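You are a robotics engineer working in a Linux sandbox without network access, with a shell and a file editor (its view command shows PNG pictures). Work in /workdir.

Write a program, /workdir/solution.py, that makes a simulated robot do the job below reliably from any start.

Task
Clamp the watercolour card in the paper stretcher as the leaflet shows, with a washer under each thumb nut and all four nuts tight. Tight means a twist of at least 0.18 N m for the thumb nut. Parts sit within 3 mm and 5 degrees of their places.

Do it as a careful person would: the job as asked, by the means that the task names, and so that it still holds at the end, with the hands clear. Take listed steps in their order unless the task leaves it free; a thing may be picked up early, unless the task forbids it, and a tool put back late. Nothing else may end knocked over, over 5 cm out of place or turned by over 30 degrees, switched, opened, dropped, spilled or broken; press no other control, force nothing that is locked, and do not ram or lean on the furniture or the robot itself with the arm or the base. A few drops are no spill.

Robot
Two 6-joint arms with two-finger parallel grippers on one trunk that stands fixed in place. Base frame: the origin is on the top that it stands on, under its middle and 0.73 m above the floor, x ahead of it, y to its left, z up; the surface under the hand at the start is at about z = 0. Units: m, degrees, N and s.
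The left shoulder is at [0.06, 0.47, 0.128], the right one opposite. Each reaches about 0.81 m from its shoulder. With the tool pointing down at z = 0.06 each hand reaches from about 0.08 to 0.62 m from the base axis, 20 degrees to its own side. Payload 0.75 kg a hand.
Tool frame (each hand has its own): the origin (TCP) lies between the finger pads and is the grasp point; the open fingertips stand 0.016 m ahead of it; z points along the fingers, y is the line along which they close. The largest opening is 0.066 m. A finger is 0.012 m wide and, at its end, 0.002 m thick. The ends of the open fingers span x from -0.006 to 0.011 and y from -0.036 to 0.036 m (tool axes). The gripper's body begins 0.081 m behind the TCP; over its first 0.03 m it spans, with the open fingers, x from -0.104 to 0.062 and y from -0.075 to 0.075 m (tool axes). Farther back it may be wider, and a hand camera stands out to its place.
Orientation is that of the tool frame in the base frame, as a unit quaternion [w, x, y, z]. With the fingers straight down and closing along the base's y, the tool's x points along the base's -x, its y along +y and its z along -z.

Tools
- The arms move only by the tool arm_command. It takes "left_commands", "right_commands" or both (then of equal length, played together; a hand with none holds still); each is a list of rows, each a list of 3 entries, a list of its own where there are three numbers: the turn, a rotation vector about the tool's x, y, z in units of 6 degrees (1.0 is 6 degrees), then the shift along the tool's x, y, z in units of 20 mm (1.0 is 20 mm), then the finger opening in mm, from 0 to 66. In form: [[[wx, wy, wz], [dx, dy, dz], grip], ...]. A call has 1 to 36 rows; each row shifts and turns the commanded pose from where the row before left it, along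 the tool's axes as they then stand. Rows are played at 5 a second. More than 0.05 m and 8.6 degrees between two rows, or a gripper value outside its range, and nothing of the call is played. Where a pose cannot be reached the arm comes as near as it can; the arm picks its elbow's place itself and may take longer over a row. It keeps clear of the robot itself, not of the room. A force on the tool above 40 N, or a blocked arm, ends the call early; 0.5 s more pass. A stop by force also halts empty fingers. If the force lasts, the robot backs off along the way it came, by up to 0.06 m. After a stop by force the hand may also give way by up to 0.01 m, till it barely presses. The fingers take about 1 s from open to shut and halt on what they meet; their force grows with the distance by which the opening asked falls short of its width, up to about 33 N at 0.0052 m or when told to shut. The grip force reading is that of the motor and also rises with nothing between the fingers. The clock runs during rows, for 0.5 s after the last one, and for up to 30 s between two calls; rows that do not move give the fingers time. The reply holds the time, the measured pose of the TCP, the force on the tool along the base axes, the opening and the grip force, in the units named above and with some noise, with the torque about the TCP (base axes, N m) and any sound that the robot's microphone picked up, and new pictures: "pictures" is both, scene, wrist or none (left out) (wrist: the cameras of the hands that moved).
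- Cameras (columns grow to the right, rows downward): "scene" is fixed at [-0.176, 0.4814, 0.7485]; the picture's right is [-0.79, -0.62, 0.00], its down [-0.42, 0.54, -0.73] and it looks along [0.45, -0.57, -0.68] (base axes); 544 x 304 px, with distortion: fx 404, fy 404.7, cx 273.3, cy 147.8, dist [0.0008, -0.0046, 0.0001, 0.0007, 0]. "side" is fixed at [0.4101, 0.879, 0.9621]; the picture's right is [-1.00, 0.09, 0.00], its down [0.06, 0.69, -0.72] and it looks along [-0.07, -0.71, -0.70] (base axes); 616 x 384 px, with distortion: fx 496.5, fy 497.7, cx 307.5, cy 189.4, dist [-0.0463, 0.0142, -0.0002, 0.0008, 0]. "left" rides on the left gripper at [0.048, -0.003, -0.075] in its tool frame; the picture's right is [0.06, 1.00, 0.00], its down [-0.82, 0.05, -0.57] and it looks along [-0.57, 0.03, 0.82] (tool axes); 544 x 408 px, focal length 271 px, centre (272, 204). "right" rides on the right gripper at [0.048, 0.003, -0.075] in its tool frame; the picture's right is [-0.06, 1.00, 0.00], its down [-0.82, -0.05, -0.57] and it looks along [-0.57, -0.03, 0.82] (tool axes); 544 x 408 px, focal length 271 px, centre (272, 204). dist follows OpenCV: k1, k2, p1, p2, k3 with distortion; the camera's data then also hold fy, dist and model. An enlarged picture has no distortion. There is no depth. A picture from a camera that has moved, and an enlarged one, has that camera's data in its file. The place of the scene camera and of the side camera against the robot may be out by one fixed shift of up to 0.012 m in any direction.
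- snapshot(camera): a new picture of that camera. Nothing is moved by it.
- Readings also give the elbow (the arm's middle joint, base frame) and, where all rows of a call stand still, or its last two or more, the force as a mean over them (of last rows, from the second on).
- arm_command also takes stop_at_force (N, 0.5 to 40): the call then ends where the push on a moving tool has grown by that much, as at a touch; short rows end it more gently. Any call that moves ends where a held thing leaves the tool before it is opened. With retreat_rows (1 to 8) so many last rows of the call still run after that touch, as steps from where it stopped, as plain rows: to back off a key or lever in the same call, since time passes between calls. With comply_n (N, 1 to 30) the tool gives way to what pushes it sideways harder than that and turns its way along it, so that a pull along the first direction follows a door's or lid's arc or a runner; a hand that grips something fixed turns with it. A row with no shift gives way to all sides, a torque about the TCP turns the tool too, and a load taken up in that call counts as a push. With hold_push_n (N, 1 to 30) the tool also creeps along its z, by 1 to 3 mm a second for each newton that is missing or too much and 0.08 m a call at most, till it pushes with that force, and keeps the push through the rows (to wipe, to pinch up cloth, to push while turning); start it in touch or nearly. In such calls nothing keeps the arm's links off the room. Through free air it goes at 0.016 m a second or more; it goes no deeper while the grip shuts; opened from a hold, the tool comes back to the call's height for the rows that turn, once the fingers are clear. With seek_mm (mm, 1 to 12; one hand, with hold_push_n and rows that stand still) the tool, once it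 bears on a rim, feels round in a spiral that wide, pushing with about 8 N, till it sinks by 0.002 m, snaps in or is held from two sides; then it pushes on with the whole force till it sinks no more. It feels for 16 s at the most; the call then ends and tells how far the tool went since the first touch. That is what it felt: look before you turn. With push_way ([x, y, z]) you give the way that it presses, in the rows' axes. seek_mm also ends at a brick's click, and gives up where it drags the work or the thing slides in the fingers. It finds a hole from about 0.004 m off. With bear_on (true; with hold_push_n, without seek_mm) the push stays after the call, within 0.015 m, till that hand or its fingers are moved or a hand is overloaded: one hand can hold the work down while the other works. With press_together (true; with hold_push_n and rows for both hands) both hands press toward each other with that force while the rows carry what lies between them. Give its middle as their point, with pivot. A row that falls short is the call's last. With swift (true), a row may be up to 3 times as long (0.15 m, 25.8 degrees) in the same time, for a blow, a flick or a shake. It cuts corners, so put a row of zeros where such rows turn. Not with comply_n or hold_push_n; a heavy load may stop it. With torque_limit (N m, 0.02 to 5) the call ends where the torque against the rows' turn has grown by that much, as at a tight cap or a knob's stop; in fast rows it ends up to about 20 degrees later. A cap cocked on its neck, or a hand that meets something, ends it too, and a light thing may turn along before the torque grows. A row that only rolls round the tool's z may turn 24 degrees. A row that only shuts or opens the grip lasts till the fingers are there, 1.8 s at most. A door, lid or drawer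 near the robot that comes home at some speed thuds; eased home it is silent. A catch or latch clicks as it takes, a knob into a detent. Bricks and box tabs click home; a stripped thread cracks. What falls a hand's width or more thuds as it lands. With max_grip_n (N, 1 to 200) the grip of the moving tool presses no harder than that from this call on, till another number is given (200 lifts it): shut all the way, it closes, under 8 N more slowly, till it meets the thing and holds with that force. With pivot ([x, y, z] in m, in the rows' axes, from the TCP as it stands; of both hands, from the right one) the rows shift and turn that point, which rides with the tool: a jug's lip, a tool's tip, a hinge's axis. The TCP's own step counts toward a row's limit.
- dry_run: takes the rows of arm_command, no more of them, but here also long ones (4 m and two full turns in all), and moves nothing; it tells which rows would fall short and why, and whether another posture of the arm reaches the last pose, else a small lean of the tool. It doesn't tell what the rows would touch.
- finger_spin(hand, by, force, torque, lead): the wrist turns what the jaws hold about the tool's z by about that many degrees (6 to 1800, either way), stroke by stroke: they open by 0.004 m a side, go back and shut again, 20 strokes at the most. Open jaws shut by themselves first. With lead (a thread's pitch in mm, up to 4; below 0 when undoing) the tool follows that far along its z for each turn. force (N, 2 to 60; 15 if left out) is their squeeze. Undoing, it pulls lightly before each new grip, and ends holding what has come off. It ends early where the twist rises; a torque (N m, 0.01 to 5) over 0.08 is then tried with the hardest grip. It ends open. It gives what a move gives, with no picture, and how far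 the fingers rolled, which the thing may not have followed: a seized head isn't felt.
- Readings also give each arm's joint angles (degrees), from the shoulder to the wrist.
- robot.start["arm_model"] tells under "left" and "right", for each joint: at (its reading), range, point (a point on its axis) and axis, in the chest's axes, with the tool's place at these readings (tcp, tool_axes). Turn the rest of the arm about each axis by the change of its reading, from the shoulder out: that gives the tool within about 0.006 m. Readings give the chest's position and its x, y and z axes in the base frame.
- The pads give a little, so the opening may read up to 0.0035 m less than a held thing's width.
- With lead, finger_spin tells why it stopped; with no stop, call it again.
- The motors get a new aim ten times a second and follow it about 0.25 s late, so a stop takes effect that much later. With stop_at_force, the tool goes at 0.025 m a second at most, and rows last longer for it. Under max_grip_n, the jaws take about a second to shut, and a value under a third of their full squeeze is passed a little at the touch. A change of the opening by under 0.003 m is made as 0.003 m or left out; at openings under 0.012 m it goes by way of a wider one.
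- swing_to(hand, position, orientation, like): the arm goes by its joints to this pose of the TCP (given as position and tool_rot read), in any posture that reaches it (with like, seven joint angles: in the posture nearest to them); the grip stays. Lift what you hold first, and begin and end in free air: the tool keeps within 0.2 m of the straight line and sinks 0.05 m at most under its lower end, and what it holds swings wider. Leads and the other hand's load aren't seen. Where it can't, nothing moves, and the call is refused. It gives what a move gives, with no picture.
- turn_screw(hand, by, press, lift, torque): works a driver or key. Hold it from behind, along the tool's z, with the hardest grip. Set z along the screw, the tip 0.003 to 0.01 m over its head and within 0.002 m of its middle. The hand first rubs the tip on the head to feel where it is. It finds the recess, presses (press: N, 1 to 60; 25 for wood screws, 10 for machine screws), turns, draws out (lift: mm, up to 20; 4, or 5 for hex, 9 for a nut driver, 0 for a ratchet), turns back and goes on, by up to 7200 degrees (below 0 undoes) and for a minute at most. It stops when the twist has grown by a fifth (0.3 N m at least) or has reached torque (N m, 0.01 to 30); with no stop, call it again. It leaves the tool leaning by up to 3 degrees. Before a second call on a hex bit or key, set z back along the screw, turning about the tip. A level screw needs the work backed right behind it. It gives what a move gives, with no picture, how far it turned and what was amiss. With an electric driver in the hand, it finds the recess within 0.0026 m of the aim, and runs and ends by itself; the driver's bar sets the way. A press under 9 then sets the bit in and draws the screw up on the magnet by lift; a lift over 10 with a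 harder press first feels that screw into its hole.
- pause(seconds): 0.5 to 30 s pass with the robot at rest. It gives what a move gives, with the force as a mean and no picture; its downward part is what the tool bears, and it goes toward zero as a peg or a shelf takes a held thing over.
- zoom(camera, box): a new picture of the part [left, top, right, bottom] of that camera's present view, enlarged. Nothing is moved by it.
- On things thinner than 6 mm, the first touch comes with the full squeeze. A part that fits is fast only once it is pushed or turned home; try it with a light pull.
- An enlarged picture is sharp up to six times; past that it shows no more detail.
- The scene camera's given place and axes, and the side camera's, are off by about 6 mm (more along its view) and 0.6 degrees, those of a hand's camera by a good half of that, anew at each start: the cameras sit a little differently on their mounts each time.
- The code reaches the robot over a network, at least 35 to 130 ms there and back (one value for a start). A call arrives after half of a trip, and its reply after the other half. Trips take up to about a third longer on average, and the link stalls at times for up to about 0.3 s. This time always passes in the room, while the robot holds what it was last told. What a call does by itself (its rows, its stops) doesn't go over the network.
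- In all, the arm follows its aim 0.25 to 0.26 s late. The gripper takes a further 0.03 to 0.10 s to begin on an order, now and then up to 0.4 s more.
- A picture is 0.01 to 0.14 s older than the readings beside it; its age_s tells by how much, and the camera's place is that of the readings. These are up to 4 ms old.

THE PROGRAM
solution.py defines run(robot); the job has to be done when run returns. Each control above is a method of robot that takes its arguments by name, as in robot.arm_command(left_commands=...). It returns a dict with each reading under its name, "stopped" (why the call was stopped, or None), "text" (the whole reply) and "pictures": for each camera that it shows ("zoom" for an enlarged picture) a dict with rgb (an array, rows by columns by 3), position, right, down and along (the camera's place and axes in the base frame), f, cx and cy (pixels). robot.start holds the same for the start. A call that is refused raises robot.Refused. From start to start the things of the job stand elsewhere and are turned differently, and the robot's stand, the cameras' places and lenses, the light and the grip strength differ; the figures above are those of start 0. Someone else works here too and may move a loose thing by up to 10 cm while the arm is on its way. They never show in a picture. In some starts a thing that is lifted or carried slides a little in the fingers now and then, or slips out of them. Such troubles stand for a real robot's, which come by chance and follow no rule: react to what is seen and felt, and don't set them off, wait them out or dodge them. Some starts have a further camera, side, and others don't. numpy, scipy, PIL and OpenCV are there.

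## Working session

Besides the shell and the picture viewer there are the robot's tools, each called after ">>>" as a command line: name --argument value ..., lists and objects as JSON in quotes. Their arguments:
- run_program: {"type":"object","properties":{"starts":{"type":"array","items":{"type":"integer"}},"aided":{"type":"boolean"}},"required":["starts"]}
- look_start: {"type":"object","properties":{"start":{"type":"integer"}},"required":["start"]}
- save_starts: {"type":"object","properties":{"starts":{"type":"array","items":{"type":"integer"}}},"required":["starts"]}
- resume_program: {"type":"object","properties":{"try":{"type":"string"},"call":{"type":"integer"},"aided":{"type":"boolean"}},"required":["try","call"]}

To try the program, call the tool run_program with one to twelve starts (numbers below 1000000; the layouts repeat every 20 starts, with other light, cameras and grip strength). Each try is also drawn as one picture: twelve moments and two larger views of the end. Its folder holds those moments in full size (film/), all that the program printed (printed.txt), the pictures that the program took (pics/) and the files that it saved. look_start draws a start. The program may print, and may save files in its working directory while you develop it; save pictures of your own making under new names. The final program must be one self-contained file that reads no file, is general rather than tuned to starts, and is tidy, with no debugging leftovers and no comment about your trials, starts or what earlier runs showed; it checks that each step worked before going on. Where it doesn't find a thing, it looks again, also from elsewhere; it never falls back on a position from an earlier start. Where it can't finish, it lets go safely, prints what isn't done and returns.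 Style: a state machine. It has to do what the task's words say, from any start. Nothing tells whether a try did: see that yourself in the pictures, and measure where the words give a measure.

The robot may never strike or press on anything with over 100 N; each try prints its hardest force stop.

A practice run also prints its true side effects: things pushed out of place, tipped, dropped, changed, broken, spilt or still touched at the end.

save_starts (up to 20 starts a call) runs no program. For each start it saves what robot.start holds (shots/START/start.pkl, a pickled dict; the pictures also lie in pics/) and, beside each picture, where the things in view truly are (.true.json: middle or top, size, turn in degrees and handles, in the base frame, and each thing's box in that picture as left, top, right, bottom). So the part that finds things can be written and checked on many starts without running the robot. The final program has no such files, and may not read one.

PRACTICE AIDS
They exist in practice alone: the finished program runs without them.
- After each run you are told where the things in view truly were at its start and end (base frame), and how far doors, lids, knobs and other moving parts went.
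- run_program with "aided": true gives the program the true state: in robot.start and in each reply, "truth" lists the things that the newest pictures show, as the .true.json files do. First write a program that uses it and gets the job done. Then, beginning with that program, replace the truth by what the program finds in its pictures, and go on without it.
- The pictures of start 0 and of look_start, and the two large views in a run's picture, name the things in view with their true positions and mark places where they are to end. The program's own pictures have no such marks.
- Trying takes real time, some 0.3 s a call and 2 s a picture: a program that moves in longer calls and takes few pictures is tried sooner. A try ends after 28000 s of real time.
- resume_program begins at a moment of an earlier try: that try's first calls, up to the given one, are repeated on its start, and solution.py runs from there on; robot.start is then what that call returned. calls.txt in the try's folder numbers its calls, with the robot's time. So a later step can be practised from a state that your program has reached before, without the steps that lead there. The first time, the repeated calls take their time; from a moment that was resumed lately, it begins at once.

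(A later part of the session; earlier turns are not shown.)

```bash
cd /workdir; cat dev/src/00_head.py dev/src/10_geometry.py dev/src/20_shapes.py
```

```text
"""Clamp the watercolour card in the paper stretcher."""

import cv2
import numpy as np
from scipy.spatial.transform import Rotation

# Sizes of the kit (m).
SKIN = 0.0003
BOARD_TOP = 0.012
BOARD_HALF = (0.16, 0.41)
BASE_HALF = (0.100, 0.130)
BASE_THICK = 0.020
STUD_RADIUS = 0.003
STUD_HEIGHT = 0.037
LONG_SPAN = 0.226
SHORT_SPAN = 0.164
STUDS = np.array([[x * SHORT_SPAN / 2, y * LONG_SPAN / 2, 0.0] for x in (-1, 1) for y in (-1, 1)])
BAR_WIDTH = 0.026
BAR_THICK = 0.016
BAR_HOLE = 0.00375
LAP_PLAY = 0.0005
CARD_HALF = (0.074, 0.105)
CARD_THICK = 0.002
WASHER_RADIUS = 0.010
WASHER_HOLE = 0.0035
WASHER_THICK = 0.004
NUT_RADIUS = 0.0128
NUT_BOSS = 0.007
NUT_HOLE = 0.003
NUT_HEIGHT = 0.016
NUT_HEAD = 0.012


# ---------------------------------------------------------------- geometry

UP = np.array([0.0, 0.0, 1.0])


def unit(v):
    v = np.asarray(v, float)
    return v / max(np.linalg.norm(v), 1e-12)


def turn(vector):
    """Rotation matrix of a rotation vector in radians."""
    return cv2.Rodrigues(np.asarray(vector, float))[0]


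def about(axis, degrees):
    return turn(unit(axis) * np.radians(degrees))


def rotvec(matrix):
    return Rotation.from_matrix(matrix).as_rotvec()


def angle_between(a, b):
    return np.degrees(np.arccos(np.clip(unit(a) @ unit(b), -1, 1)))


def swing(a, b):
    """The least rotation that takes direction a to direction b."""
    axis = np.cross(a, b)
    if np.linalg.norm(axis) < 1e-9:
        axis = np.cross(a, [0.3, 0.5, 0.8])
    return about(axis, angle_between(a, b))


def pose(position=(0, 0, 0), axes=None):
    matrix = np.eye(4)
    matrix[:3, 3] = position
    if axes is not None:
        matrix[:3, :3] = axes
    return matrix


def inverse(matrix):
    return pose(-matrix[:3, :3].T @ matrix[:3, 3], matrix[:3, :3].T)


def apply(matrix, points):
    return np.asarray(points, float) @ matrix[:3, :3].T + matrix[:3, 3]


def moved(matrix, step):
    """The pose turned about its own origin by step[:3] and shifted by step[3:] (outer axes)."""
    return pose(matrix[:3, 3] + step[3:], turn(step[:3]) @ matrix[:3, :3])


def shifted(matrix, shift):
    return pose(matrix[:3, 3] + shift, matrix[:3, :3])


def difference(a, b):
    """The step for which moved(b, step) is a."""
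    return np.r_[rotvec(a[:3, :3] @ b[:3, :3].T), a[:3, 3] - b[:3, 3]]


def heading(vector):
    return np.degrees(np.arctan2(vector[1], vector[0]))


def wrap(degrees, period=360):
    return (degrees + period / 2) % period - period / 2


def spread(degrees, metres, origin=None, pivot=None):
    """Covariance of a pose at origin that may turn about pivot and may shift."""
    sigma = np.r_[np.radians(np.broadcast_to(degrees, 3)), np.broadcast_to(metres, 3)]
    carry = np.eye(6)
    if pivot is not None:
        carry[3:, :3] = np.cross(np.eye(3), np.asarray(origin) - pivot).T
    return carry @ np.diag(sigma ** 2) @ carry.T


# ---------------------------------------------------------------- shapes of the parts

class Shape:
    """A rigid thing as points on its edges, and as boxes and upright cylinders that hide things.

    Each point carries the normals of the two faces that meet there, and a colour.
    """

    def __init__(self):
        self.points = np.zeros((0, 3))
        self.first = np.zeros((0, 3))
        self.second = np.zeros((0, 3))
        self.colours = np.zeros(0, "U8")
        self.weights = np.zeros(0)
        self.boxes = []
        self.cylinders = []

    def add(self, points, first, second, colour, weight=1.0):
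        count = len(points)
        self.points = np.r_[self.points, points]
        self.first = np.r_[self.first, np.broadcast_to(first, (count, 3))]
        self.second = np.r_[self.second, np.broadcast_to(second, (count, 3))]
        self.colours = np.r_[self.colours, [colour] * count]
        self.weights = np.r_[self.weights, [weight] * count]

    def line(self, start, end, first, second, colour, pitch, weight=1.0):
        start, end = np.array(start, float), np.array(end, float)
        count = max(1, round(np.linalg.norm(end - start) / pitch))
        share = (np.arange(count)[:, None] + 0.5) / count
        self.add(start + share * (end - start), first, second, colour, weight)

    def ring(self, centre, radius, facing, colour, count, hole=False, weight=1.0):
        angles = 2 * np.pi * (np.arange(count) + 0.5) / count
        outward = np.c_[np.cos(angles), np.sin(angles), np.zeros(count)]
        self.add(centre + radius * outward, facing * UP, -outward if hole else outward, colour, weight)

    def prism(self, outline, half_width, colour, pitch, foot=1.0):
        """The edges of an anticlockwise outline in (x, z), drawn out along y."""
        corners = [np.array([x, 0.0, z]) for x, z in outline]
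        side = np.array([0.0, 1.0, 0.0])
        for before, here, after in zip(corners[-1:] + corners, corners, corners[1:] + corners[:1]):
            last, face = np.cross(unit(here - before), -side), np.cross(unit(after - here), -side)
            for sign in (-1, 1):
                offset = sign * half_width * side
                self.line(here + offset, after + offset, face, sign * side, colour, pitch,
                          foot if face[2] < -0.5 else 1.0)
            if last @ (after - here) < 0:
                self.line(here - half_width * side, here + half_width * side, last, face, colour,
                          min(pitch, half_width / 4), foot if min(last[2], face[2]) < -0.5 else 1.0)

    def box(self, centre, half):
        self.boxes.append((np.array(centre, float), np.array(half, float)))

    def hides(self, eye, points):
        """Which points lie behind the solid as seen from the eye (all in the shape's frame)."""
        way = points - eye
        way = np.where(np.abs(way) < 1e-9, 1e-9, way)
        hidden = np.zeros(len(points), bool)
        for centre, half in self.boxes:
            low, high = (centre - half + SKIN - eye) / way, (centre + half - SKIN - eye) / way
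            enter, leave = np.minimum(low, high).max(1), np.maximum(low, high).min(1)
            hidden |= (enter < leave) & (enter < 1) & (leave > 0)
        for x, y, radius, bottom, top, _ in self.cylinders:
            start = eye[:2] - (x, y)
            square = (way[:, :2] ** 2).sum(1)
            middle = -(way[:, :2] @ start) / square
            room = middle ** 2 - (start @ start - (radius - SKIN) ** 2) / square
            half = np.sqrt(np.maximum(room, 0))
            low, high = (bottom + SKIN - eye[2]) / way[:, 2], (top - SKIN - eye[2]) / way[:, 2]
            enter = np.maximum(middle - half, np.minimum(low, high))
            leave = np.minimum(middle + half, np.maximum(low, high))
            hidden |= (room > 0) & (enter < leave) & (enter < 1) & (leave > 0)
        return hidden

    def edges(self, eye):
        """The edge points that the eye sees: place, direction, way into the face, and kind."""
        sight = eye - self.points
        sight /= np.linalg.norm(sight, axis=1)[:, None]
        one, two = (self.first * sight).sum(1), (self.second * sight).sum(1)
        inward = -np.where((one > two)[:, None], self.second, self.first)
        crease = np.minimum(one, two) > 0.03
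        keep = np.maximum(one, two) > 0.1
        found = [self.points, np.cross(self.first, self.second), inward, crease, self.colours, self.weights]
        found = [part[keep] for part in found]
        for x, y, radius, bottom, top, colour in self.cylinders:
            flat = np.r_[eye[:2] - (x, y), 0.0]
            if colour is None or np.linalg.norm(flat) < 1.5 * radius:
                continue
            count = max(2, round((top - bottom) / 0.002))
            heights = bottom + (top - bottom) * (np.arange(count) + 0.5) / count
            for sign in (-1, 1):
                out = turn(sign * UP * np.arccos(radius / np.linalg.norm(flat))) @ unit(flat)
                extra = [np.array([x, y, 0.0]) + radius * out + heights[:, None] * UP,
                         np.tile(UP, (count, 1)), np.tile(-out, (count, 1)),
                         np.zeros(count, bool), np.array([colour] * count), np.ones(count)]
                found = [np.concatenate(pair) for pair in zip(found, extra)]
        seen = ~self.hides(eye, found[0])
        return [part[seen] for part in found]


def slab_shape(half, top, bottom, colour, pitch, foot=0.3):
    shape = Shape()
    shape.prism([(-half[0], bottom), (half[0], bottom), (half[0], top), (-half[0], top)],
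                half[1], colour, pitch, foot)
    shape.box([0, 0, (top + bottom) / 2], [half[0], half[1], (top - bottom) / 2])
    return shape


def base_shape():
    """Origin in the middle of the top face, the long side along y."""
    shape = slab_shape(BASE_HALF, 0.0, -BASE_THICK, "wood", 0.005)
    for x, y, _ in STUDS:
        shape.cylinders.append((x, y, STUD_RADIUS, 0.0, STUD_HEIGHT, None))
    return shape


def bar_shape(span, colour, tabs):
    """Origin in the middle, the holes along x; tabs is +1 with the end tabs flush on top, else -1."""
    end, step, half = span / 2 + BAR_WIDTH / 2, span / 2 - BAR_WIDTH / 2 - LAP_PLAY, BAR_THICK / 2
    outline = [(-end, -half), (end, -half), (end, 0), (step, 0), (step, half),
               (-step, half), (-step, 0), (-end, 0)]
    if tabs > 0:
        outline = [(-x, -z) for x, z in outline]
    shape = Shape()
    shape.prism(outline, BAR_WIDTH / 2, colour, 0.004, 0.6)
    shape.box([0, 0, 0], [step, BAR_WIDTH / 2, half])
    shape.box([0, 0, tabs * half / 2], [end, BAR_WIDTH / 2, half / 2])
    for x in (-span / 2, span / 2):
        for facing in (-1, 1):
            centre = np.array([x, 0, (tabs + facing) * half / 2])
            shape.ring(centre, BAR_HOLE, facing, colour, 14, hole=True)
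    return shape


def nut_shape():
    """Origin in the middle of its height, the boss downward."""
    shape = Shape()
    top, neck = NUT_HEIGHT / 2, NUT_HEIGHT / 2 - NUT_HEAD
    shape.ring(top * UP, NUT_RADIUS, 1, "brass", 48)
    shape.ring(neck * UP, NUT_RADIUS, -1, "brass", 48, weight=0.7)
    shape.ring(-top * UP, NUT_BOSS, -1, "brass", 28, weight=0.7)
    shape.ring(top * UP, NUT_HOLE, 1, "brass", 20, hole=True)
    shape.ring(-top * UP, NUT_HOLE, -1, "brass", 20, hole=True)
    shape.cylinders = [(0, 0, NUT_RADIUS, neck, top, "brass"), (0, 0, NUT_BOSS, -top, neck, "brass")]
    return shape


def washer_shape():
    shape = Shape()
    half = WASHER_THICK / 2
    for facing in (-1, 1):
        shape.ring(facing * half * UP, WASHER_RADIUS, facing, "dark", 48)
        shape.ring(facing * half * UP, WASHER_HOLE, facing, "dark", 20, hole=True, weight=0.5)
    shape.cylinders = [(0, 0, WASHER_RADIUS, -half, half, "dark")]
    return shape
```

```bash
cd /workdir; cat dev/src/30_vision.py dev/src/40_kinematics.py; cat dev/build.py
```

```text
# ---------------------------------------------------------------- pictures

def ramp(value, low, high):
    return np.clip((value - low) / (high - low), 0, 1)


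def white_gains(rgb):
    """Channel gains that make the bright, nearly neutral pixels of a picture grey."""
    pixels = rgb[::3, ::3].reshape(-1, 3).astype(float) + 2
    tint = np.log(pixels[:, ::2] / pixels[:, 1:2])
    pale = (np.abs(tint).max(1) < 0.2) & (pixels[:, 1] > 130) & (pixels.max(1) < 245)
    if pale.sum() < 300:
        return None
    red, blue = np.exp(-np.median(tint[pale], 0))
    return np.array([red, 1.0, blue])


class View:
    """A picture with its camera's pose, and a likelihood map for each colour of the kit."""

    def __init__(self, picture, gains, camera=None):
        rgb = np.asarray(picture["rgb"])
        self.focal = np.array([picture["f"], picture.get("fy", picture["f"])], float)
        self.centre = np.array([picture["cx"], picture["cy"]], float) - 0.5
        if picture.get("dist") is not None:
            lens = np.array([[self.focal[0], 0, self.centre[0]], [0, self.focal[1], self.centre[1]], [0, 0, 1]])
            rgb = cv2.undistort(rgb, lens, np.asarray(picture["dist"], float))
        self.camera = picture_pose(picture) if camera is None else camera
        self.glare = ramp(rgb[..., :2].min(2).astype(np.float32), 225, 245)
        self.image = cv2.GaussianBlur(rgb.astype(np.float32), (0, 0), 0.6) * gains.astype(np.float32)
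        self.height, self.width = rgb.shape[:2]
        self.blind = np.zeros((self.height, self.width), np.uint8)
        self.maps = {}

    def likely(self, colour):
        if colour not in self.maps:
            self.maps[colour] = self.colour_map(colour).astype(np.float32)
        return self.maps[colour]

    def colour_map(self, colour):
        soft = cv2.GaussianBlur(self.image, (0, 0), 0.7) + 5
        level = soft.max(2)
        red, blue = np.log(soft[..., 0] / soft[..., 1]), np.log(soft[..., 2] / soft[..., 1])
        if colour == "green":
            return ramp(-red - blue, 0.17, 0.33) * ramp(-red, 0.1, 0.25)
        if colour == "red":
            return ramp(red + 0.4 * blue, 0.25, 0.42)
        if colour == "wood":
            return ramp(red - blue, 0.14, 0.3) * ramp(red + 0.4 * blue, 0.42, 0.25)
        if colour == "brass":
            return ramp(-blue, 0.5, 0.7) * ramp(red, 0.6, 0.45)
        if colour == "board":
            return ramp(blue - red, 0.04, 0.11) * ramp(-red - blue, 0.33, 0.17)
        if colour == "white":
            return ramp(np.abs(red - blue), 0.25, 0.15) * ramp(blue - red, 0.13, 0.07) * ramp(level, 60, 100)
        if colour == "dark":
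            return ramp(blue - red, 0.13, 0.06) * ramp(red - blue, 0.25, 0.15) * ramp(level, 170, 120)
        if colour == "black":
            return ramp(level, 90, 55)
        return np.ones_like(level)

    def project(self, points):
        local = apply(inverse(self.camera), points)
        return self.centre + self.focal * local[..., :2] / np.maximum(local[..., 2:], 1e-3)

    def ray(self, pixels):
        flat = (np.asarray(pixels, float) - self.centre) / self.focal
        return np.concatenate([flat, np.ones_like(flat[..., :1])], -1) @ self.camera[:3, :3].T

    def on_plane(self, pixels, height):
        rays = self.ray(pixels)
        return self.camera[:3, 3] + rays * (height - self.camera[2, 3]) / np.minimum(rays[..., 2:], -1e-3)

    def shows(self, pixels, margin=3):
        inside = ((pixels >= margin) & (pixels <= (self.width - 1 - margin, self.height - 1 - margin))).all(-1)
        spots = np.where(inside[..., None], np.round(pixels), 0).astype(int)
        return inside & (self.blind[spots[..., 1], spots[..., 0]] == 0)

    def sample(self, plane, pixels):
        pixels = np.clip(pixels, -1e4, 1e4).astype(np.float32)
        return cv2.remap(plane, pixels[..., 0], pixels[..., 1], cv2.INTER_LINEAR,
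                         borderMode=cv2.BORDER_REPLICATE)


def picture_pose(picture):
    axes = np.array([picture["right"], picture["down"], picture["along"]], float).T
    return pose(picture["position"], Rotation.from_matrix(axes).as_matrix())


class Trace:
    """The edges that a view offers near the outline of a shape: a few candidates for each point."""

    CANDIDATES = 3

    def __init__(self, view, shape, place, reach, others=()):
        self.view = view
        eye = view.camera[:3, 3]
        points, along, inward, crease, colours, weights = shape.edges(apply(inverse(place), eye))
        world = apply(place, points)
        pixels = view.project(world)
        keep = view.shows(pixels) & (apply(inverse(view.camera), world)[:, 2] > 0.01)
        for other, other_place in others:
            back = inverse(other_place)
            keep &= ~other.hides(apply(back, eye), apply(back, world))
        self.points, self.weights = points[keep], weights[keep]
        if not keep.any():
            return
        pixels, crease, colours = pixels[keep], crease[keep], colours[keep]
        tangent = view.project(apply(place, self.points + 1e-4 * along[keep])) - pixels
        tangent /= np.linalg.norm(tangent, axis=1)[:, None] + 1e-12
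        normal = tangent[:, ::-1] * (1, -1)
        into = view.project(apply(place, self.points + 1e-4 * inward[keep])) - pixels
        normal *= np.where((into * normal).sum(1) > 0, -1, 1)[:, None]
        steps = np.arange(-reach - 3, reach + 4)
        lines = pixels[:, None] + steps[None, :, None] * normal[:, None]
        profile = sum(view.sample(view.image, lines + side * tangent[:, None]) for side in (-1, 0, 1)) / 3
        inside = np.zeros(lines.shape[:2])
        for colour in set(colours):
            inside[colours == colour] = view.sample(view.likely(colour), lines[colours == colour])
        slope = np.linalg.norm(profile[:, 4:-2] - profile[:, 2:-4], axis=2)
        contrast = slope / (np.linalg.norm(profile[:, 3:-3], axis=2) + 40)
        before, after = (inside[:, :-6] + inside[:, 1:-5]) / 2, (inside[:, 5:-1] + inside[:, 6:]) / 2
        score = np.sqrt(np.minimum(contrast, 0.3) / 0.3) * ramp(contrast, 0.015, 0.04) * before
        score *= np.where(crease[:, None], 0.6 + 0.4 * after, 1 - 0.6 * after)
        score *= view.shows(lines[:, 3:-3], 1)
        peak = (slope[:, 1:-1] >= slope[:, :-2]) & (slope[:, 1:-1] > slope[:, 2:])
        score = score[:, 1:-1] * peak
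        best = np.argsort(-score, 1)[:, :self.CANDIDATES]
        left, middle, right = (np.take_along_axis(slope, best + k, 1) for k in range(3))
        fine = np.clip(0.5 * (left - right) / np.minimum(left - 2 * middle + right, -1e-6), -0.5, 0.5)
        self.normal = normal
        self.scores = np.take_along_axis(score, best, 1)
        self.targets = (pixels * normal).sum(1)[:, None] + best + 1 - reach + fine

    def match(self, place, width):
        """For each point: the miss in pixels, how much it counts, and its change with the pose."""
        view = self.view
        world = apply(place, self.points)
        local = apply(inverse(view.camera), world)
        depth = np.maximum(local[:, 2], 1e-3)
        pixels = view.centre + view.focal * local[:, :2] / depth[:, None]
        misses = self.targets - (pixels * self.normal).sum(1)[:, None]
        trust = self.scores * np.exp(-0.5 * (misses / width) ** 2)
        best = trust.argmax(1)[:, None]
        scaled = self.normal * view.focal / depth[:, None]
        pull = np.c_[scaled, -(scaled * local[:, :2]).sum(1) / depth] @ view.camera[:3, :3].T
        slopes = np.c_[np.cross(world - place[:3, 3], pull), pull]
        return (np.take_along_axis(misses, best, 1)[:, 0],
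                np.take_along_axis(trust, best, 1)[:, 0] * self.weights, slopes)


class Fit:
    """The pose of a shape that brings its edges onto those of a view, given a guess and its spread."""

    POINTS_ALIKE = 8.0

    def __init__(self, view, shape, guess, covariance, reaches=(10, 5, 3), others=()):
        self.place, self.support, self.count = guess, 0.0, 0
        self.information = np.zeros((6, 6))
        prior = np.linalg.inv(covariance)
        for reach in reaches:
            trace = Trace(view, shape, self.place, reach, others)
            self.count = len(trace.points)
            if self.count < 6:
                self.support = 0.0
                break
            for width in np.array([0.6, 0.45, 0.3, 0.25]) * reach:
                misses, trust, slopes = trace.match(self.place, width)
                weights = trust / (self.POINTS_ALIKE * (0.4 * max(width, 0.8)) ** 2)
                self.information = slopes.T @ (slopes * weights[:, None])
                pull = slopes.T @ (weights * misses) + prior @ difference(guess, self.place)
                self.place = moved(self.place, np.linalg.solve(self.information + prior, pull))
            trust = trace.match(self.place, 0.9)[1]
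            self.support = float(np.minimum(2 * trust, trace.weights).sum() / trace.weights.sum())
            self.matched = trace.points[trust > 0.2 * trace.weights]
        self.covariance = np.linalg.inv(self.information + prior)


def slide_onto(view, shape, place, reach):
    """The pose shifted across the line of sight to where the shape's outline meets its colour best."""
    points, _, inward, crease, colours, _ = shape.edges(apply(inverse(place), view.camera[:3, 3]))
    pixels = view.project(apply(place, points))
    keep = ~crease & (np.abs(pixels - view.centre) < view.centre + reach).all(1)
    if keep.sum() < 6:
        return place
    pixels = pixels[keep]
    into = view.project(apply(place, points[keep] + 1e-4 * inward[keep])) - pixels
    into *= 4 / (np.linalg.norm(into, axis=1)[:, None] + 1e-12)
    plane = cv2.GaussianBlur(view.likely(colours[0]), (0, 0), 2.5)
    grid = np.arange(-reach, reach + 1, 3)
    shifts = np.stack(np.meshgrid(grid, grid), -1).reshape(-1, 2)
    spots = pixels[None] + shifts[:, None]
    gain = (view.sample(plane, spots + into) - view.sample(plane, spots - into)) * view.shows(spots)
    best = shifts[(gain.sum(1) - 0.002 * len(pixels) * np.linalg.norm(shifts, axis=1) / 3).argmax()]
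    depth = np.median(apply(inverse(view.camera), apply(place, points[keep]))[:, 2])
    return shifted(place, view.camera[:3, :2] @ (best * depth / view.focal))


# ---------------------------------------------------------------- kinematics and calibration

class Chain:
    """An arm's joints as the robot's own model has them."""

    def __init__(self, model, chest):
        self.used = [j for j, axis in enumerate(model["axis"]) if np.any(axis)]
        self.zero = np.radians(model["at"])[self.used]
        self.limits = np.radians(model["range"])[self.used]
        self.points = apply(chest, model["point"])[self.used]
        self.axes = np.array([chest[:3, :3] @ unit(model["axis"][j]) for j in self.used])
        tool_axes = Rotation.from_matrix(np.array(model["tool_axes"]).T).as_matrix()
        self.tool = chest @ pose(model["tcp"], tool_axes)

    def forward(self, joints):
        """The tool's pose, and a point and the direction of each joint's axis."""
        place, points, axes = np.eye(4), np.empty((6, 3)), np.empty((6, 3))
        for j, angle in enumerate(joints - self.zero):
            points[j], axes[j] = apply(place, self.points[j]), place[:3, :3] @ self.axes[j]
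            rotation = turn(self.axes[j] * angle)
            place = place @ pose(self.points[j] - rotation @ self.points[j], rotation)
        return place @ self.tool, points, axes


def twists(points, axes, origin):
    """How a pose at origin changes with turns about the given axes: one column for each."""
    return np.r_[axes.T, np.cross(axes, origin - points).T]


def free_twists(frame, origin):
    """The same for the three turns about and three shifts along a frame's axes."""
    axes = frame[:3, :3].T
    return np.c_[twists(frame[:3, 3], axes, origin), np.r_[np.zeros((3, 3)), axes.T]]


def solve_joints(forward, limits, target, joints, rounds=40):
    """Joint angles near the given ones that bring the tool to the target, or None."""
    scale = np.array([0.2, 0.2, 0.2, 1, 1, 1])
    for _ in range(rounds):
        tool, points, axes = forward(joints)
        miss = difference(target, tool) * scale
        if np.linalg.norm(miss) < 2e-5:
            return joints
        slopes = twists(points, axes, tool[:3, 3]) * scale[:, None]
        step = np.linalg.solve(slopes.T @ slopes + 1e-6 * np.eye(6), slopes.T @ miss)
        step *= min(1, 0.35 / max(np.abs(step).max(), 1e-9))
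        joints = np.clip(joints + step, *limits.T)
    return None


"""build.py [extra.py ...]: dev/src/*.py (+ extras) -> dev/S.py and solution.py"""
import glob,sys
src=''.join(open(f).read() for f in sorted(glob.glob('/workdir/dev/src/*.py')))
src=src.rstrip('\n')+'\n'
open('/workdir/dev/S.py','w').write(src)
if '--lib' not in sys.argv:
    open('/workdir/solution.py','w').write(src+''.join('\n\n'+open(f).read() for f in sys.argv[1:]))
```

View /workdir/start0/pics/000_side.png

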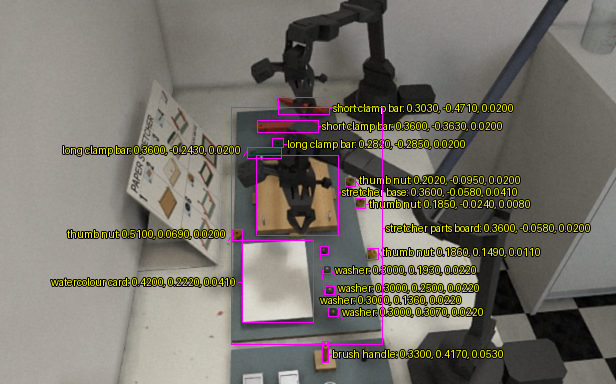

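View /workdir/start0/pics/000_right.png

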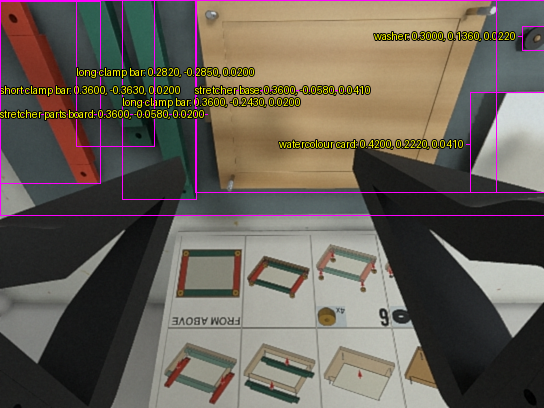

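```bash
cd /workdir; cat dev/explib.py dev/rd.py dev/viz.py dev/mont.py dev/t_err.py dev/t_base.py dev/x_fric.py; ls shots/0 shots/0/pics; cat shots/0/pics/000_side.true.json | head -c 3000
```

```text
import numpy as np, pickle, os, time
from scipy.spatial.transform import Rotation as Rot
class Log:
    def __init__(s, robot):
        s.r=robot; s.start=robot.start; s.Refused=robot.Refused; s.n=0
        s.f=open('log.pkl','wb'); pickle.dump(('start',{},dict(robot.start)),s.f); s.f.flush()
    def __getattr__(s,name):
        fn=getattr(s.r,name)
        def call(**k):
            out=fn(**k); s.n+=1
            pickle.dump((name,k,dict(out)),s.f); s.f.flush()
            return out
        return call
def quatR(q): return Rot.from_quat([q[1],q[2],q[3],q[0]]).as_matrix()
def Rquat(R):
    q=Rot.from_matrix(R).as_quat(); return [float(q[3]),float(q[0]),float(q[1]),float(q[2])]
def rv(v): return Rot.from_rotvec(np.radians(np.asarray(v,float))).as_matrix()
DOWN=np.diag([-1.,1,-1])
def down(yaw=0,pitch=0,roll=0): return rv([0,0,yaw])@DOWN@rv([0,pitch,0])@rv([roll,0,0])
class Arm:
    def __init__(s,robot,hand):
        s.r=robot;s.h=hand;s.upd(robot.start);s.cp=s.p.copy();s.cR=s.R.copy();s.grip=66
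    def upd(s,o):
        s.o=o;s.p=np.array(o[s.h+'_position']);s.R=quatR(o[s.h+'_tool_rot']);s.q=np.array(o[s.h+'_joint angles']);s.F=np.array(o[s.h+'_force']);s.gap=o[s.h+'_finger_gap']
    def rows(s,p,R,step=0.03,turn=8,n=None):
        w=np.degrees(Rot.from_matrix(s.cR.T@R).as_rotvec());d=np.asarray(p)-s.cp
        n=n or max(1,int(np.ceil(max(np.linalg.norm(d)/step,np.linalg.norm(w)/turn))))
        rows=[];Rc=s.cR
        for i in range(n):
            rows.append([(w/n/6).tolist(),(Rc.T@d/n/0.02).tolist(),s.grip]);Rc=Rc@rv(w/n)
        return rows
    def go(s,p,R=None,still=0,pictures=None,step=0.03,turn=8,n=None,**k):
        R=s.cR if R is None else R
        rows=s.rows(p,R,step,turn,n)+[[[0,0,0],[0,0,0],s.grip]]*still
        if pictures:k['pictures']=pictures
        for i in range(0,len(rows),36):
            o=s.r.arm_command(**{s.h+'_commands':rows[i:i+36]},**k)
        s.upd(o);s.cp=np.array(p,float);s.cR=R
        return o
    def show(s,tag=''):
        print(tag,s.h[0],'t',s.o['time_s'],'p',s.p.round(4),'err',((s.p-s.cp)*1000).round(1),'rot',np.degrees(Rot.from_matrix(s.R@s.cR.T).as_rotvec()).round(1),'F',s.F,'gap',s.gap,s.o['stopped'] or '')
def proj(pic,P):
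    d=np.asarray(P,float)-pic['position'];z=d@pic['along']
    return np.stack([pic['cx']+pic['f']*(d@pic['right'])/z,pic['cy']+pic.get('fy',pic['f'])*(d@pic['down'])/z],-1)
def zoomat(robot,cam,pic,P,w=120):
    u,v=proj(pic,P);h=w*0.75
    l=int(np.clip(u-w/2,0,544-w));t=int(np.clip(v-h/2,0,408-h))
    return robot.zoom(camera=cam,box=[l,t,l+w,int(t+h)])
import pickle,os
def load(run):
    import glob
    d=glob.glob(f'/workdir/runs/{run}*')[0]
    out=[]
    with open(d+'/log.pkl','rb') as f:
        while True:
            try: out.append(pickle.load(f))
            except (EOFError,pickle.UnpicklingError): break
    return out
def extra(o):
    return [l for l in o['text'].split('\n') if not (l.startswith(('left_','right_','chest','time_s')))]
import cv2,numpy as np,S
def canvas(view,scale=1,gamma=1.0):
    im=np.clip(view.image[...,::-1],0,255)
    im=(255*(im/255)**gamma).astype(np.uint8)
    if scale!=1: im=cv2.resize(im,None,fx=scale,fy=scale,interpolation=cv2.INTER_CUBIC)
    return np.ascontiguousarray(im)
def draw(im,view,shape,T,col=(0,255,255),scale=1,r=0):
    pts=shape.edges(S.apply(S.inverse(T),view.camera[:3,3]))[0]
    dots(im,view,S.apply(T,pts),col,scale,r)
def dots(im,view,P,col=(0,255,255),scale=1,r=0):
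    for u in view.project(np.atleast_2d(P)):
        if np.abs(u).max()<3000:
            u=(u+0.5)*scale-0.5
            cv2.circle(im,(int(round(u[0])),int(round(u[1]))),r,col,-1)
def label(im,t,y=14):
    cv2.putText(im,t,(3,y),0,0.45,(0,0,0),3);cv2.putText(im,t,(3,y),0,0.45,(255,255,255),1)
import sys,cv2,numpy as np
def mont(ims,cols,out,w=None):
    ims=[cv2.imread(i) if isinstance(i,str) else i for i in ims]
    if w: ims=[cv2.resize(i,(w,int(i.shape[0]*w/i.shape[1])),interpolation=cv2.INTER_AREA if w<i.shape[1] else cv2.INTER_CUBIC) for i in ims]
    H=max(i.shape[0] for i in ims);W=max(i.shape[1] for i in ims)
    rows=(len(ims)+cols-1)//cols
    M=np.zeros((rows*H,cols*W,3),np.uint8)
    for k,i in enumerate(ims):
        M[k//cols*H:k//cols*H+i.shape[0],k%cols*W:k%cols*W+i.shape[1]]=i
    cv2.imwrite(out,M)
if __name__=='__main__':
    mont(sys.argv[4:],int(sys.argv[2]),sys.argv[1],int(sys.argv[3]) or None)
import sys,pickle; sys.path.insert(0,'/workdir/dev')
from S import *; from rd import *
from explib import quatR
np.set_printoptions(precision=2,suppress=True,linewidth=200)
J6=[0,1,3,4,5,6]
def chain(m,chest,q):
    T=pose(chest);pts=[];axs=[]
    for j in J6:
        p=np.array(m['point'][j]);a=unit(m['axis'][j])
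        pts.append(apply(T,p));axs.append(T[:3,:3]@a)
        Rj=about(a,q[j]-m['at'][j]);T=T@pose(p-Rj@p,Rj)
    return np.array(pts),np.array(axs),T@pose(m['tcp'],Rotation.from_matrix(np.array(m['tool_axes']).T).as_matrix())
T0=pose([0.36,-0.058,0.032])
def features(pts,axs,Tt):
    # gravity torques from rough masses
    coms=[(pts[1]+pts[2])/2,(pts[2]+pts[4])/2,(pts[4]+Tt[:3,3])/2]
    ms=[0.8,0.8,0.9];first=[1,2,4]
    tau=np.zeros(6)
    for c,m_,f in zip(coms,ms,first):
        for j in range(6):
            if j<=f or (f==2 and j==3) or f==4: tau[j]+=axs[j]@np.cross(c-pts[j],[0,0,-9.81*m_])
    return tau
for run in ('005_start0','005_start3','005_start6'):
  L=load(run);st=L[0][2];res=pickle.load(open(f'/workdir/dev/{run}.pkl','rb'))
  for h in ('right','left'):
    m=st['arm_model'][h];rows=[];fk=[]
    prevq=None;sgn=np.zeros(6)
    for r in res:
        if r['h']!=h: continue
        pts,axs,Tt=chain(m,[0,0,0.128],r['q'])
        q=np.array(r['q'])[J6]
        if prevq is not None: sgn=np.where(abs(q-prevq)>0.25,np.sign(q-prevq),sgn)
        prevq=q
        if r['sup']<0.85 or r['short']: continue
        Tr=pose(r['pos'],quatR(r['rot']));fk.append(difference(Tr,Tt))
        # apparent base displacement y = -(camera error) at base origin
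        y=difference(r['place'],T0);o=T0[:3,3]
        Jm=-np.array([np.r_[a,np.cross(a,o-p)] for p,a in zip(pts,axs)]).T
        tau=features(pts,axs,Tt)
        C=r['read'];cam=-np.array([np.r_[a,np.cross(a,o-C[:3,3])] for a in Tt[:3,:3].T]+[np.r_[0,0,0,a] for a in Tt[:3,:3].T]).T
        W=np.linalg.inv(np.linalg.inv(r['info']+np.eye(6))+spread(0.05,0.0002))
        rows.append(dict(y=y,W=W,off=Jm,sag=Jm*tau,sgn=Jm*sgn,gs=Jm*np.tanh(tau/0.05),cam=cam,world=np.eye(6),tcp=Tr[:3,3],q=q,tau=tau,good=np.sqrt(np.diag(np.linalg.inv(r['info']+np.eye(6)))[:3]).max()<0.005))
    fk=np.array(fk);print(run,h,len(rows),'FK-read mm',(fk[:,3:]*1000).mean(0),(fk[:,3:]*1000).std(0),'raw rot deg',np.degrees([r['y'][:3] for r in rows if r['good']]).std(0),np.degrees([np.linalg.norm(r['y'][:3]) for r in rows if r['good']]).mean())
    sig=dict(off=0.04,sag=0.03,sgn=0.01,gs=0.01,cam=np.r_[[0.006]*3,[0.003]*3],world=np.r_[[0.005]*3,[0.003]*3])
    for use in (['off','cam'],['off','cam','sag'],['off','cam','sag','world'],['off','cam','sag','sgn'],['off','cam','sag','gs'],['off','cam','sag','sgn','gs','world']):
        P=np.diag(1/np.concatenate([np.broadcast_to(sig[u],6) for u in use])**2);w=np.ones(len(rows))
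        for it in range(6):
            H=P.copy();b=0
            for r,wi in zip(rows,w):
                A=np.concatenate([r[u] for u in use],1);H+=wi*A.T@r['W']@A;b=b+wi*A.T@r['W']@r['y']
            x=np.linalg.solve(H,b);E=[r['y']-np.concatenate([r[u] for u in use],1)@x for r in rows]
            chi=np.array([e@r['W']@e for e,r in zip(E,rows)]);w=1/(1+chi/(2*np.median(chi)))
        g=np.array([r['good'] for r in rows]);E=np.array(E)
        et=np.array([e[3:]+np.cross(e[:3],r['tcp']-T0[:3,3]) for e,r in zip(E,rows)])
        print('   ',use[2:],'chi',np.median(chi).round(1),'rot',np.degrees(E[g,:3]).std(0),'tcp',et[g].std(0)*1000,g.sum())
    for i,u in enumerate(use): print('       ',u,np.degrees(x[6*i:6*i+6]) if u not in('cam','world') else np.r_[np.degrees(x[6*i:6*i+3]),1000*x[6*i+3:6*i+6]])
import sys,pickle,time; sys.path.insert(0,'/workdir/dev')
from S import *; from rd import *; from viz import *; from mont import mont
np.set_printoptions(precision=1,suppress=True,linewidth=200)
base=base_shape();T0=pose([0.36,-0.058,0.032])
for run in ('005_start0','005_start3','005_start6'):
    L=load(run);ims=[];res=[]
    G={h:white_gains(L[0][2]['pictures'][h]['rgb']) for h in('left','right')}
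    for i,(n,k,o) in enumerate(L):
        if run.endswith('0'):
            for l in extra(o):
                if 'reach' in l: print(l[:5],l[55:170],o[l.split()[0]+'_joint angles'])
        if i==0: continue
        for h,p in o.get('pictures',{}).items():
            v=View(p,G[h])
            cv2.fillPoly(v.blind,[np.array([[0,195],[190,148],[192,185],[105,408],[0,408]]),np.array([[544,195],[350,138],[347,175],[430,408],[544,408]])],1)
            T=slide_onto(v,base,T0,45)
            f=Fit(v,base,T,spread(5,0.012,T[:3,3],v.camera[:3,3]),(16,10,5,3,3))
            cam=T0@inverse(f.place)@v.camera
            res.append(dict(i=i,h=h,cam=cam,read=v.camera,info=f.information,place=f.place,sup=f.support,cnt=f.count,q=o[h+'_joint angles'],F=o[h+'_force'],pos=o[h+'_position'],rot=o[h+'_tool_rot'],short='out of reach' in o['text']))
            if len(res)%10==3:
                im=canvas(v);draw(im,v,base,T0,(255,0,0));draw(im,v,base,f.place);dots(im,v,apply(f.place,np.r_[STUDS,STUDS+STUD_HEIGHT*UP]),(0,0,255),r=1);label(im,f'{i} {h} {f.support:.2f} {f.count}');ims.append(im)
    pickle.dump(res,open(f'/workdir/dev/{run}.pkl','wb'))
    print(run,np.array([r['sup'] for r in res]).round(2).tolist()[::4])
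    if run.endswith('0'): mont(ims[:12],3,'/workdir/dev/m.png')
import sys; sys.path.insert(0,'/workdir/dev')
from explib import Log,quatR,Rquat,down
import time,pickle
def run(robot):
    t0=time.time()
    robot=Log(robot);st=robot.start;out=[]
    f=open('out.txt','w')
    h,sg='right',-1
    ch=Chain(st['arm_model'][h],pose([0,0,0.128]))
    q=np.radians(st[h+'_joint angles'])[ch.used]
    p=[0.3,-0.15,0.12]
    T=pose(p,down(30));q=solve_joints(ch.forward,ch.limits,T,q)
    o=robot.swing_to(hand=h,position=p,orientation=Rquat(T[:3,:3]),like=np.insert(np.degrees(q),2,0).tolist())
    aim=T
    seq=[np.ones(6)*s for s in list(np.arange(1,2.01,0.04))+[2.0]*3]
    seq+=[seq[-1]+np.eye(6)[0]*s for s in np.arange(0.04,0.5,0.04)]
    for k,s in enumerate(seq):
        s=np.radians(s);T2=ch.forward(q+s)[0];d=inverse(aim)@T2
        rows=[[(np.degrees(rotvec(d[:3,:3]))/6).tolist(),(d[:3,3]/0.02).tolist(),66]]+[[[0,0,0],[0,0,0],66]]
        o=robot.arm_command(**{h+'_commands':rows},pictures='wrist');aim=T2
        out.append((h,p,q,s,picture_pose(o['pictures'][h]),o[h+'_joint angles'],o[h+'_force'],o[h+'_ft_torque'],'reach' in o['text']))
    pickle.dump(out,open('fric.pkl','wb'))
    robot.swing_to(hand='right',position=[0.3,-0.45,0.25],orientation=Rquat(down(0)))
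    T=pose([0.3,0.2,0.15],down(-40))
    o=robot.swing_to(hand='left',position=T[:3,3].tolist(),orientation=Rquat(T[:3,:3]))
    t1=time.time();res=[]
    def dry(T2):
        d=inverse(T)@T2
        return robot.dry_run(left_commands=[[(np.degrees(rotvec(d[:3,:3]))/6).tolist(),(d[:3,3]/0.02).tolist(),66]])['text']
    for yaw,pitch in ((0,0),(-90,0),(-180+1,0),(60,0),(0,-45),(-30,-45),(0,-55)):
        print('yaw',yaw,'pitch',pitch,file=f)
        for y in (0.15,0.1,0.05,0,-0.05,-0.1):
            line=''
            for x in np.arange(0.12,0.25,0.02)+(0.14 if pitch else 0):
                t=dry(pose([x,y,0.02+(0.02 if pitch else 0)],down(yaw,pitch)));res.append(t)
                line+=' '+('B' if 'body' in t else 'S' if 'stretched' in t else 'J' if 'joint' in t else '?' if 'short' in t else '.')
            print(f'{y:5.2f}',line,file=f)
    print(sorted(set(res),key=len)[::25],file=f)
    print(t1-t0,time.time()-t1,len(res),file=f)
shots/0:
pics
start.pkl

shots/0/pics:
000_left.json
000_left.png
000_left.true.json
000_right.json
000_right.png
000_right.true.json
000_scene.json
000_scene.png
000_scene.true.json
000_side.json
000_side.png
000_side.true.json
{"time_s": 0.0, "things": [{"name": "watercolour card", "centre": [0.42, 0.222, 0.041], "size": [0.21, 0.148, 0.002], "yaw": -90.0, "tilt": 0, "foot_top_z": [0.04, 0.042], "box": [242, 240, 313, 322]}, {"name": "long clamp bar", "centre": [0.36, -0.243, 0.02], "size": [0.252, 0.026, 0.016], "yaw": 0.0, "tilt": 0, "foot_top_z": [0.012, 0.028], "box": [247, 147, 281, 158]}, {"name": "short clamp bar", "centre": [0.36, -0.363, 0.02], "size": [0.19, 0.026, 0.016], "yaw": 0.0, "tilt": 0, "foot_top_z": [0.012, 0.028], "box": [257, 120, 318, 132]}, {"name": "long clamp bar", "centre": [0.282, -0.285, 0.02], "size": [0.252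, 0.026, 0.016], "yaw": -179.0, "tilt": 0, "foot_top_z": [0.012, 0.028], "box": [272, 138, 283, 147]}, {"name": "short clamp bar", "centre": [0.303, -0.471, 0.02], "size": [0.19, 0.026, 0.016], "yaw": 139.0, "tilt": 12, "foot_top_z": [-0.004, 0.043], "box": [278, 97, 329, 114]}, {"name": "washer", "centre": [0.3, 0.307, 0.022], "size": [0.02, 0.02, 0.004], "yaw": -90.0, "tilt": 0, "foot_top_z": [0.02, 0.024], "box": [328, 307, 338, 316]}, {"name": "washer", "centre": [0.3, 0.25, 0.022], "size": [0.02, 0.02, 0.004], "yaw": -90.0, "tilt": 0, "foot_top_z": [0.02, 0.024], "box": [325, 286, 334, 294]}, {"name": "washer", "centre": [0.3, 0.193, 0.022], "size": [0.02, 0.02, 0.004], "yaw": -90.0, "tilt": 0, "foot_top_z": [0.02, 0.024], "box": [323, 265, 331, 273]}, {"name": "washer", "centre": [0.3, 0.136, 0.022], "size": [0.02, 0.02, 0.004], "yaw": -90.0, "tilt": 0, "foot_top_z": [0.02, 0.024], "box": [320, 246, 328, 254]}, {"name": "thumb nut", "centre": [0.185, -0.024, 0.008], "size": [0.026, 0.026, 0.016], "yaw": -5.0, "tilt": 0, "foot_top_z": [0.0, 0.016], "box": [355, 198, 365, 208]}, {"name": "thumb nut", "centre": [0.186, 0.149, 0.011], "size": [0.026, 0.026, 0.016], "yaw": -155.0, "tilt": 47, "foot_top_z": [-0.007, 0.029], "box": [367, 248, 378, 259]}, {"name": "thumb nut", "centre": [0.202, -0.095, 0.02], "size": [0.026, 0.026, 0.016], "yaw": 50.0, "tilt": 0, "foot_top_z": [0.012, 0.028], "box": [345, 177, 355, 186]}, {"name": "thumb nut", "centre": [0.51, 0.069, 0.02], "size": [0.026, 0.026, 0.016], "yaw": 65.0, "tilt": 0, "foot_top_z": [0.012, 0.028], "box": [232, 229, 242, 240]}, {"name": "stretcher base", "centre": [0.36, -0.058, 0.041], "size": [0.26, 0.2, 0.057], "yaw": -90.0, "tilt": 0, "foot_top_z": [0.012, 0.069], "box": [256, 155, 338, 235]}, {"name": "stretcher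 parts board", "centre": [0.36, -0.058, 0.02], "size": [0.82, 0.32, 0.04], "yaw": -90.0, "tilt": 0, "foot_top_z": [0.0, 0.04], "box": [231, 107, 382, 344]}, {"name": "brush handle", "centre": [0.33, 0.417, 0.053], "size": [0.012, 0.012, 0.081], "yaw": -90.0, "tilt": 0, "foot_top_z": [0.012, 0.093], "box": [322, 341, 328, 362]}]}
```

```bash
cd /workdir; ls runs/002_start0 runs/002_start0/pics runs/003_start0/pics runs/004_start0/pics | grep -v json | tr '\n' ' '; ls pics; cat runs/002_start0/calls.txt | head -30; echo; cat runs/003_start0/calls.txt | cut -c1-150 | head -60
```

```text
runs/002_start0: calls.txt film film.png pics printed.txt solution.py  runs/002_start0/pics: 000_left.png 000_right.png 000_scene.png 000_side.png 001_zoom.png 002_zoom.png 003_zoom.png 004_zoom.png  runs/003_start0/pics: 000_left.png 000_right.png 000_scene.png 000_side.png 050_right.png 052_right.png 053_right.png 055_right.png 056_right.png 058_right.png 059_right.png 062_left.png 062_scene.png 063_left.png 063_scene.png 064_left.png 064_scene.png 065_left.png 065_scene.png  runs/004_start0/pics: 000_left.png 000_right.png 000_scene.png 000_side.png 002_right.png 004_zoom.png 006_right.png 007_zoom.png 008_zoom.png 011_right.png 012_zoom.png 013_right.png 014_zoom.png 015_right.png 017_zoom.png 019_right.png 021_zoom.png 023_right.png 024_zoom.png 027_right.png 028_right.png 029_right.png 030_right.png 032_right.png 034_left.png 036_zoom.png 037_zoom.png 038_zoom.png 040_left.png 041_zoom.png 044_left.png 045_left.png 047_zoom.png 1 0.1 s zoom
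2 0.2 s zoom
3 0.3 s zoom
4 0.4 s zoom

1 0.8 s arm_command
2 1.6 s arm_command
3 2.4 s arm_command
4 3.5 s arm_command
5 4.3 s arm_command
6 5.3 s arm_command
7 6.1 s arm_command
8 7.2 s arm_command
9 8.0 s arm_command
10 9.0 s arm_command
11 9.8 s arm_command
12 10.9 s arm_command
13 11.7 s arm_command
14 12.7 s arm_command
15 13.5 s arm_command
16 14.3 s arm_command
17 15.1 s arm_command
18 15.9 s arm_command
19 16.8 s arm_command
20 17.6 s arm_command
21 18.5 s arm_command
22 19.3 s arm_command
23 20.1 s arm_command
24 20.9 s arm_command
25 21.7 s arm_command
26 22.5 s arm_command
27 23.3 s arm_command
28 24.1 s arm_command
29 24.9 s arm_command
30 25.7 s arm_command
31 26.5 s arm_command
32 27.3 s arm_command
33 28.1 s arm_command
34 28.9 s arm_command
35 29.7 s arm_command
36 30.5 s arm_command
37 31.3 s arm_command
38 32.1 s arm_command
39 32.9 s arm_command
40 34.1 s arm_command
41 34.9 s arm_command
42 35.7 s arm_command
43 36.5 s arm_command
44 38.3 s arm_command
45 40.1 s arm_command
46 43.5 s arm_command
47 45.2 s arm_command
48 48.6 s arm_command
49 50.4 s arm_command
50 53.8 s arm_command
51 54.1 s dry_run
52 55.7 s arm_command
53 57.5 s arm_command
54 59.4 s arm_command
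55 61.2 s arm_command
```

```bash
cd /workdir; python3 dev/mont.py dev/m.png 2 700 runs/002_start0/pics/00{1,2,3,4}_zoom.png; python3 dev/mont.py dev/m2.png 4 400 runs/004_start0/pics/*_zoom.png
```

```text
(no output)
```

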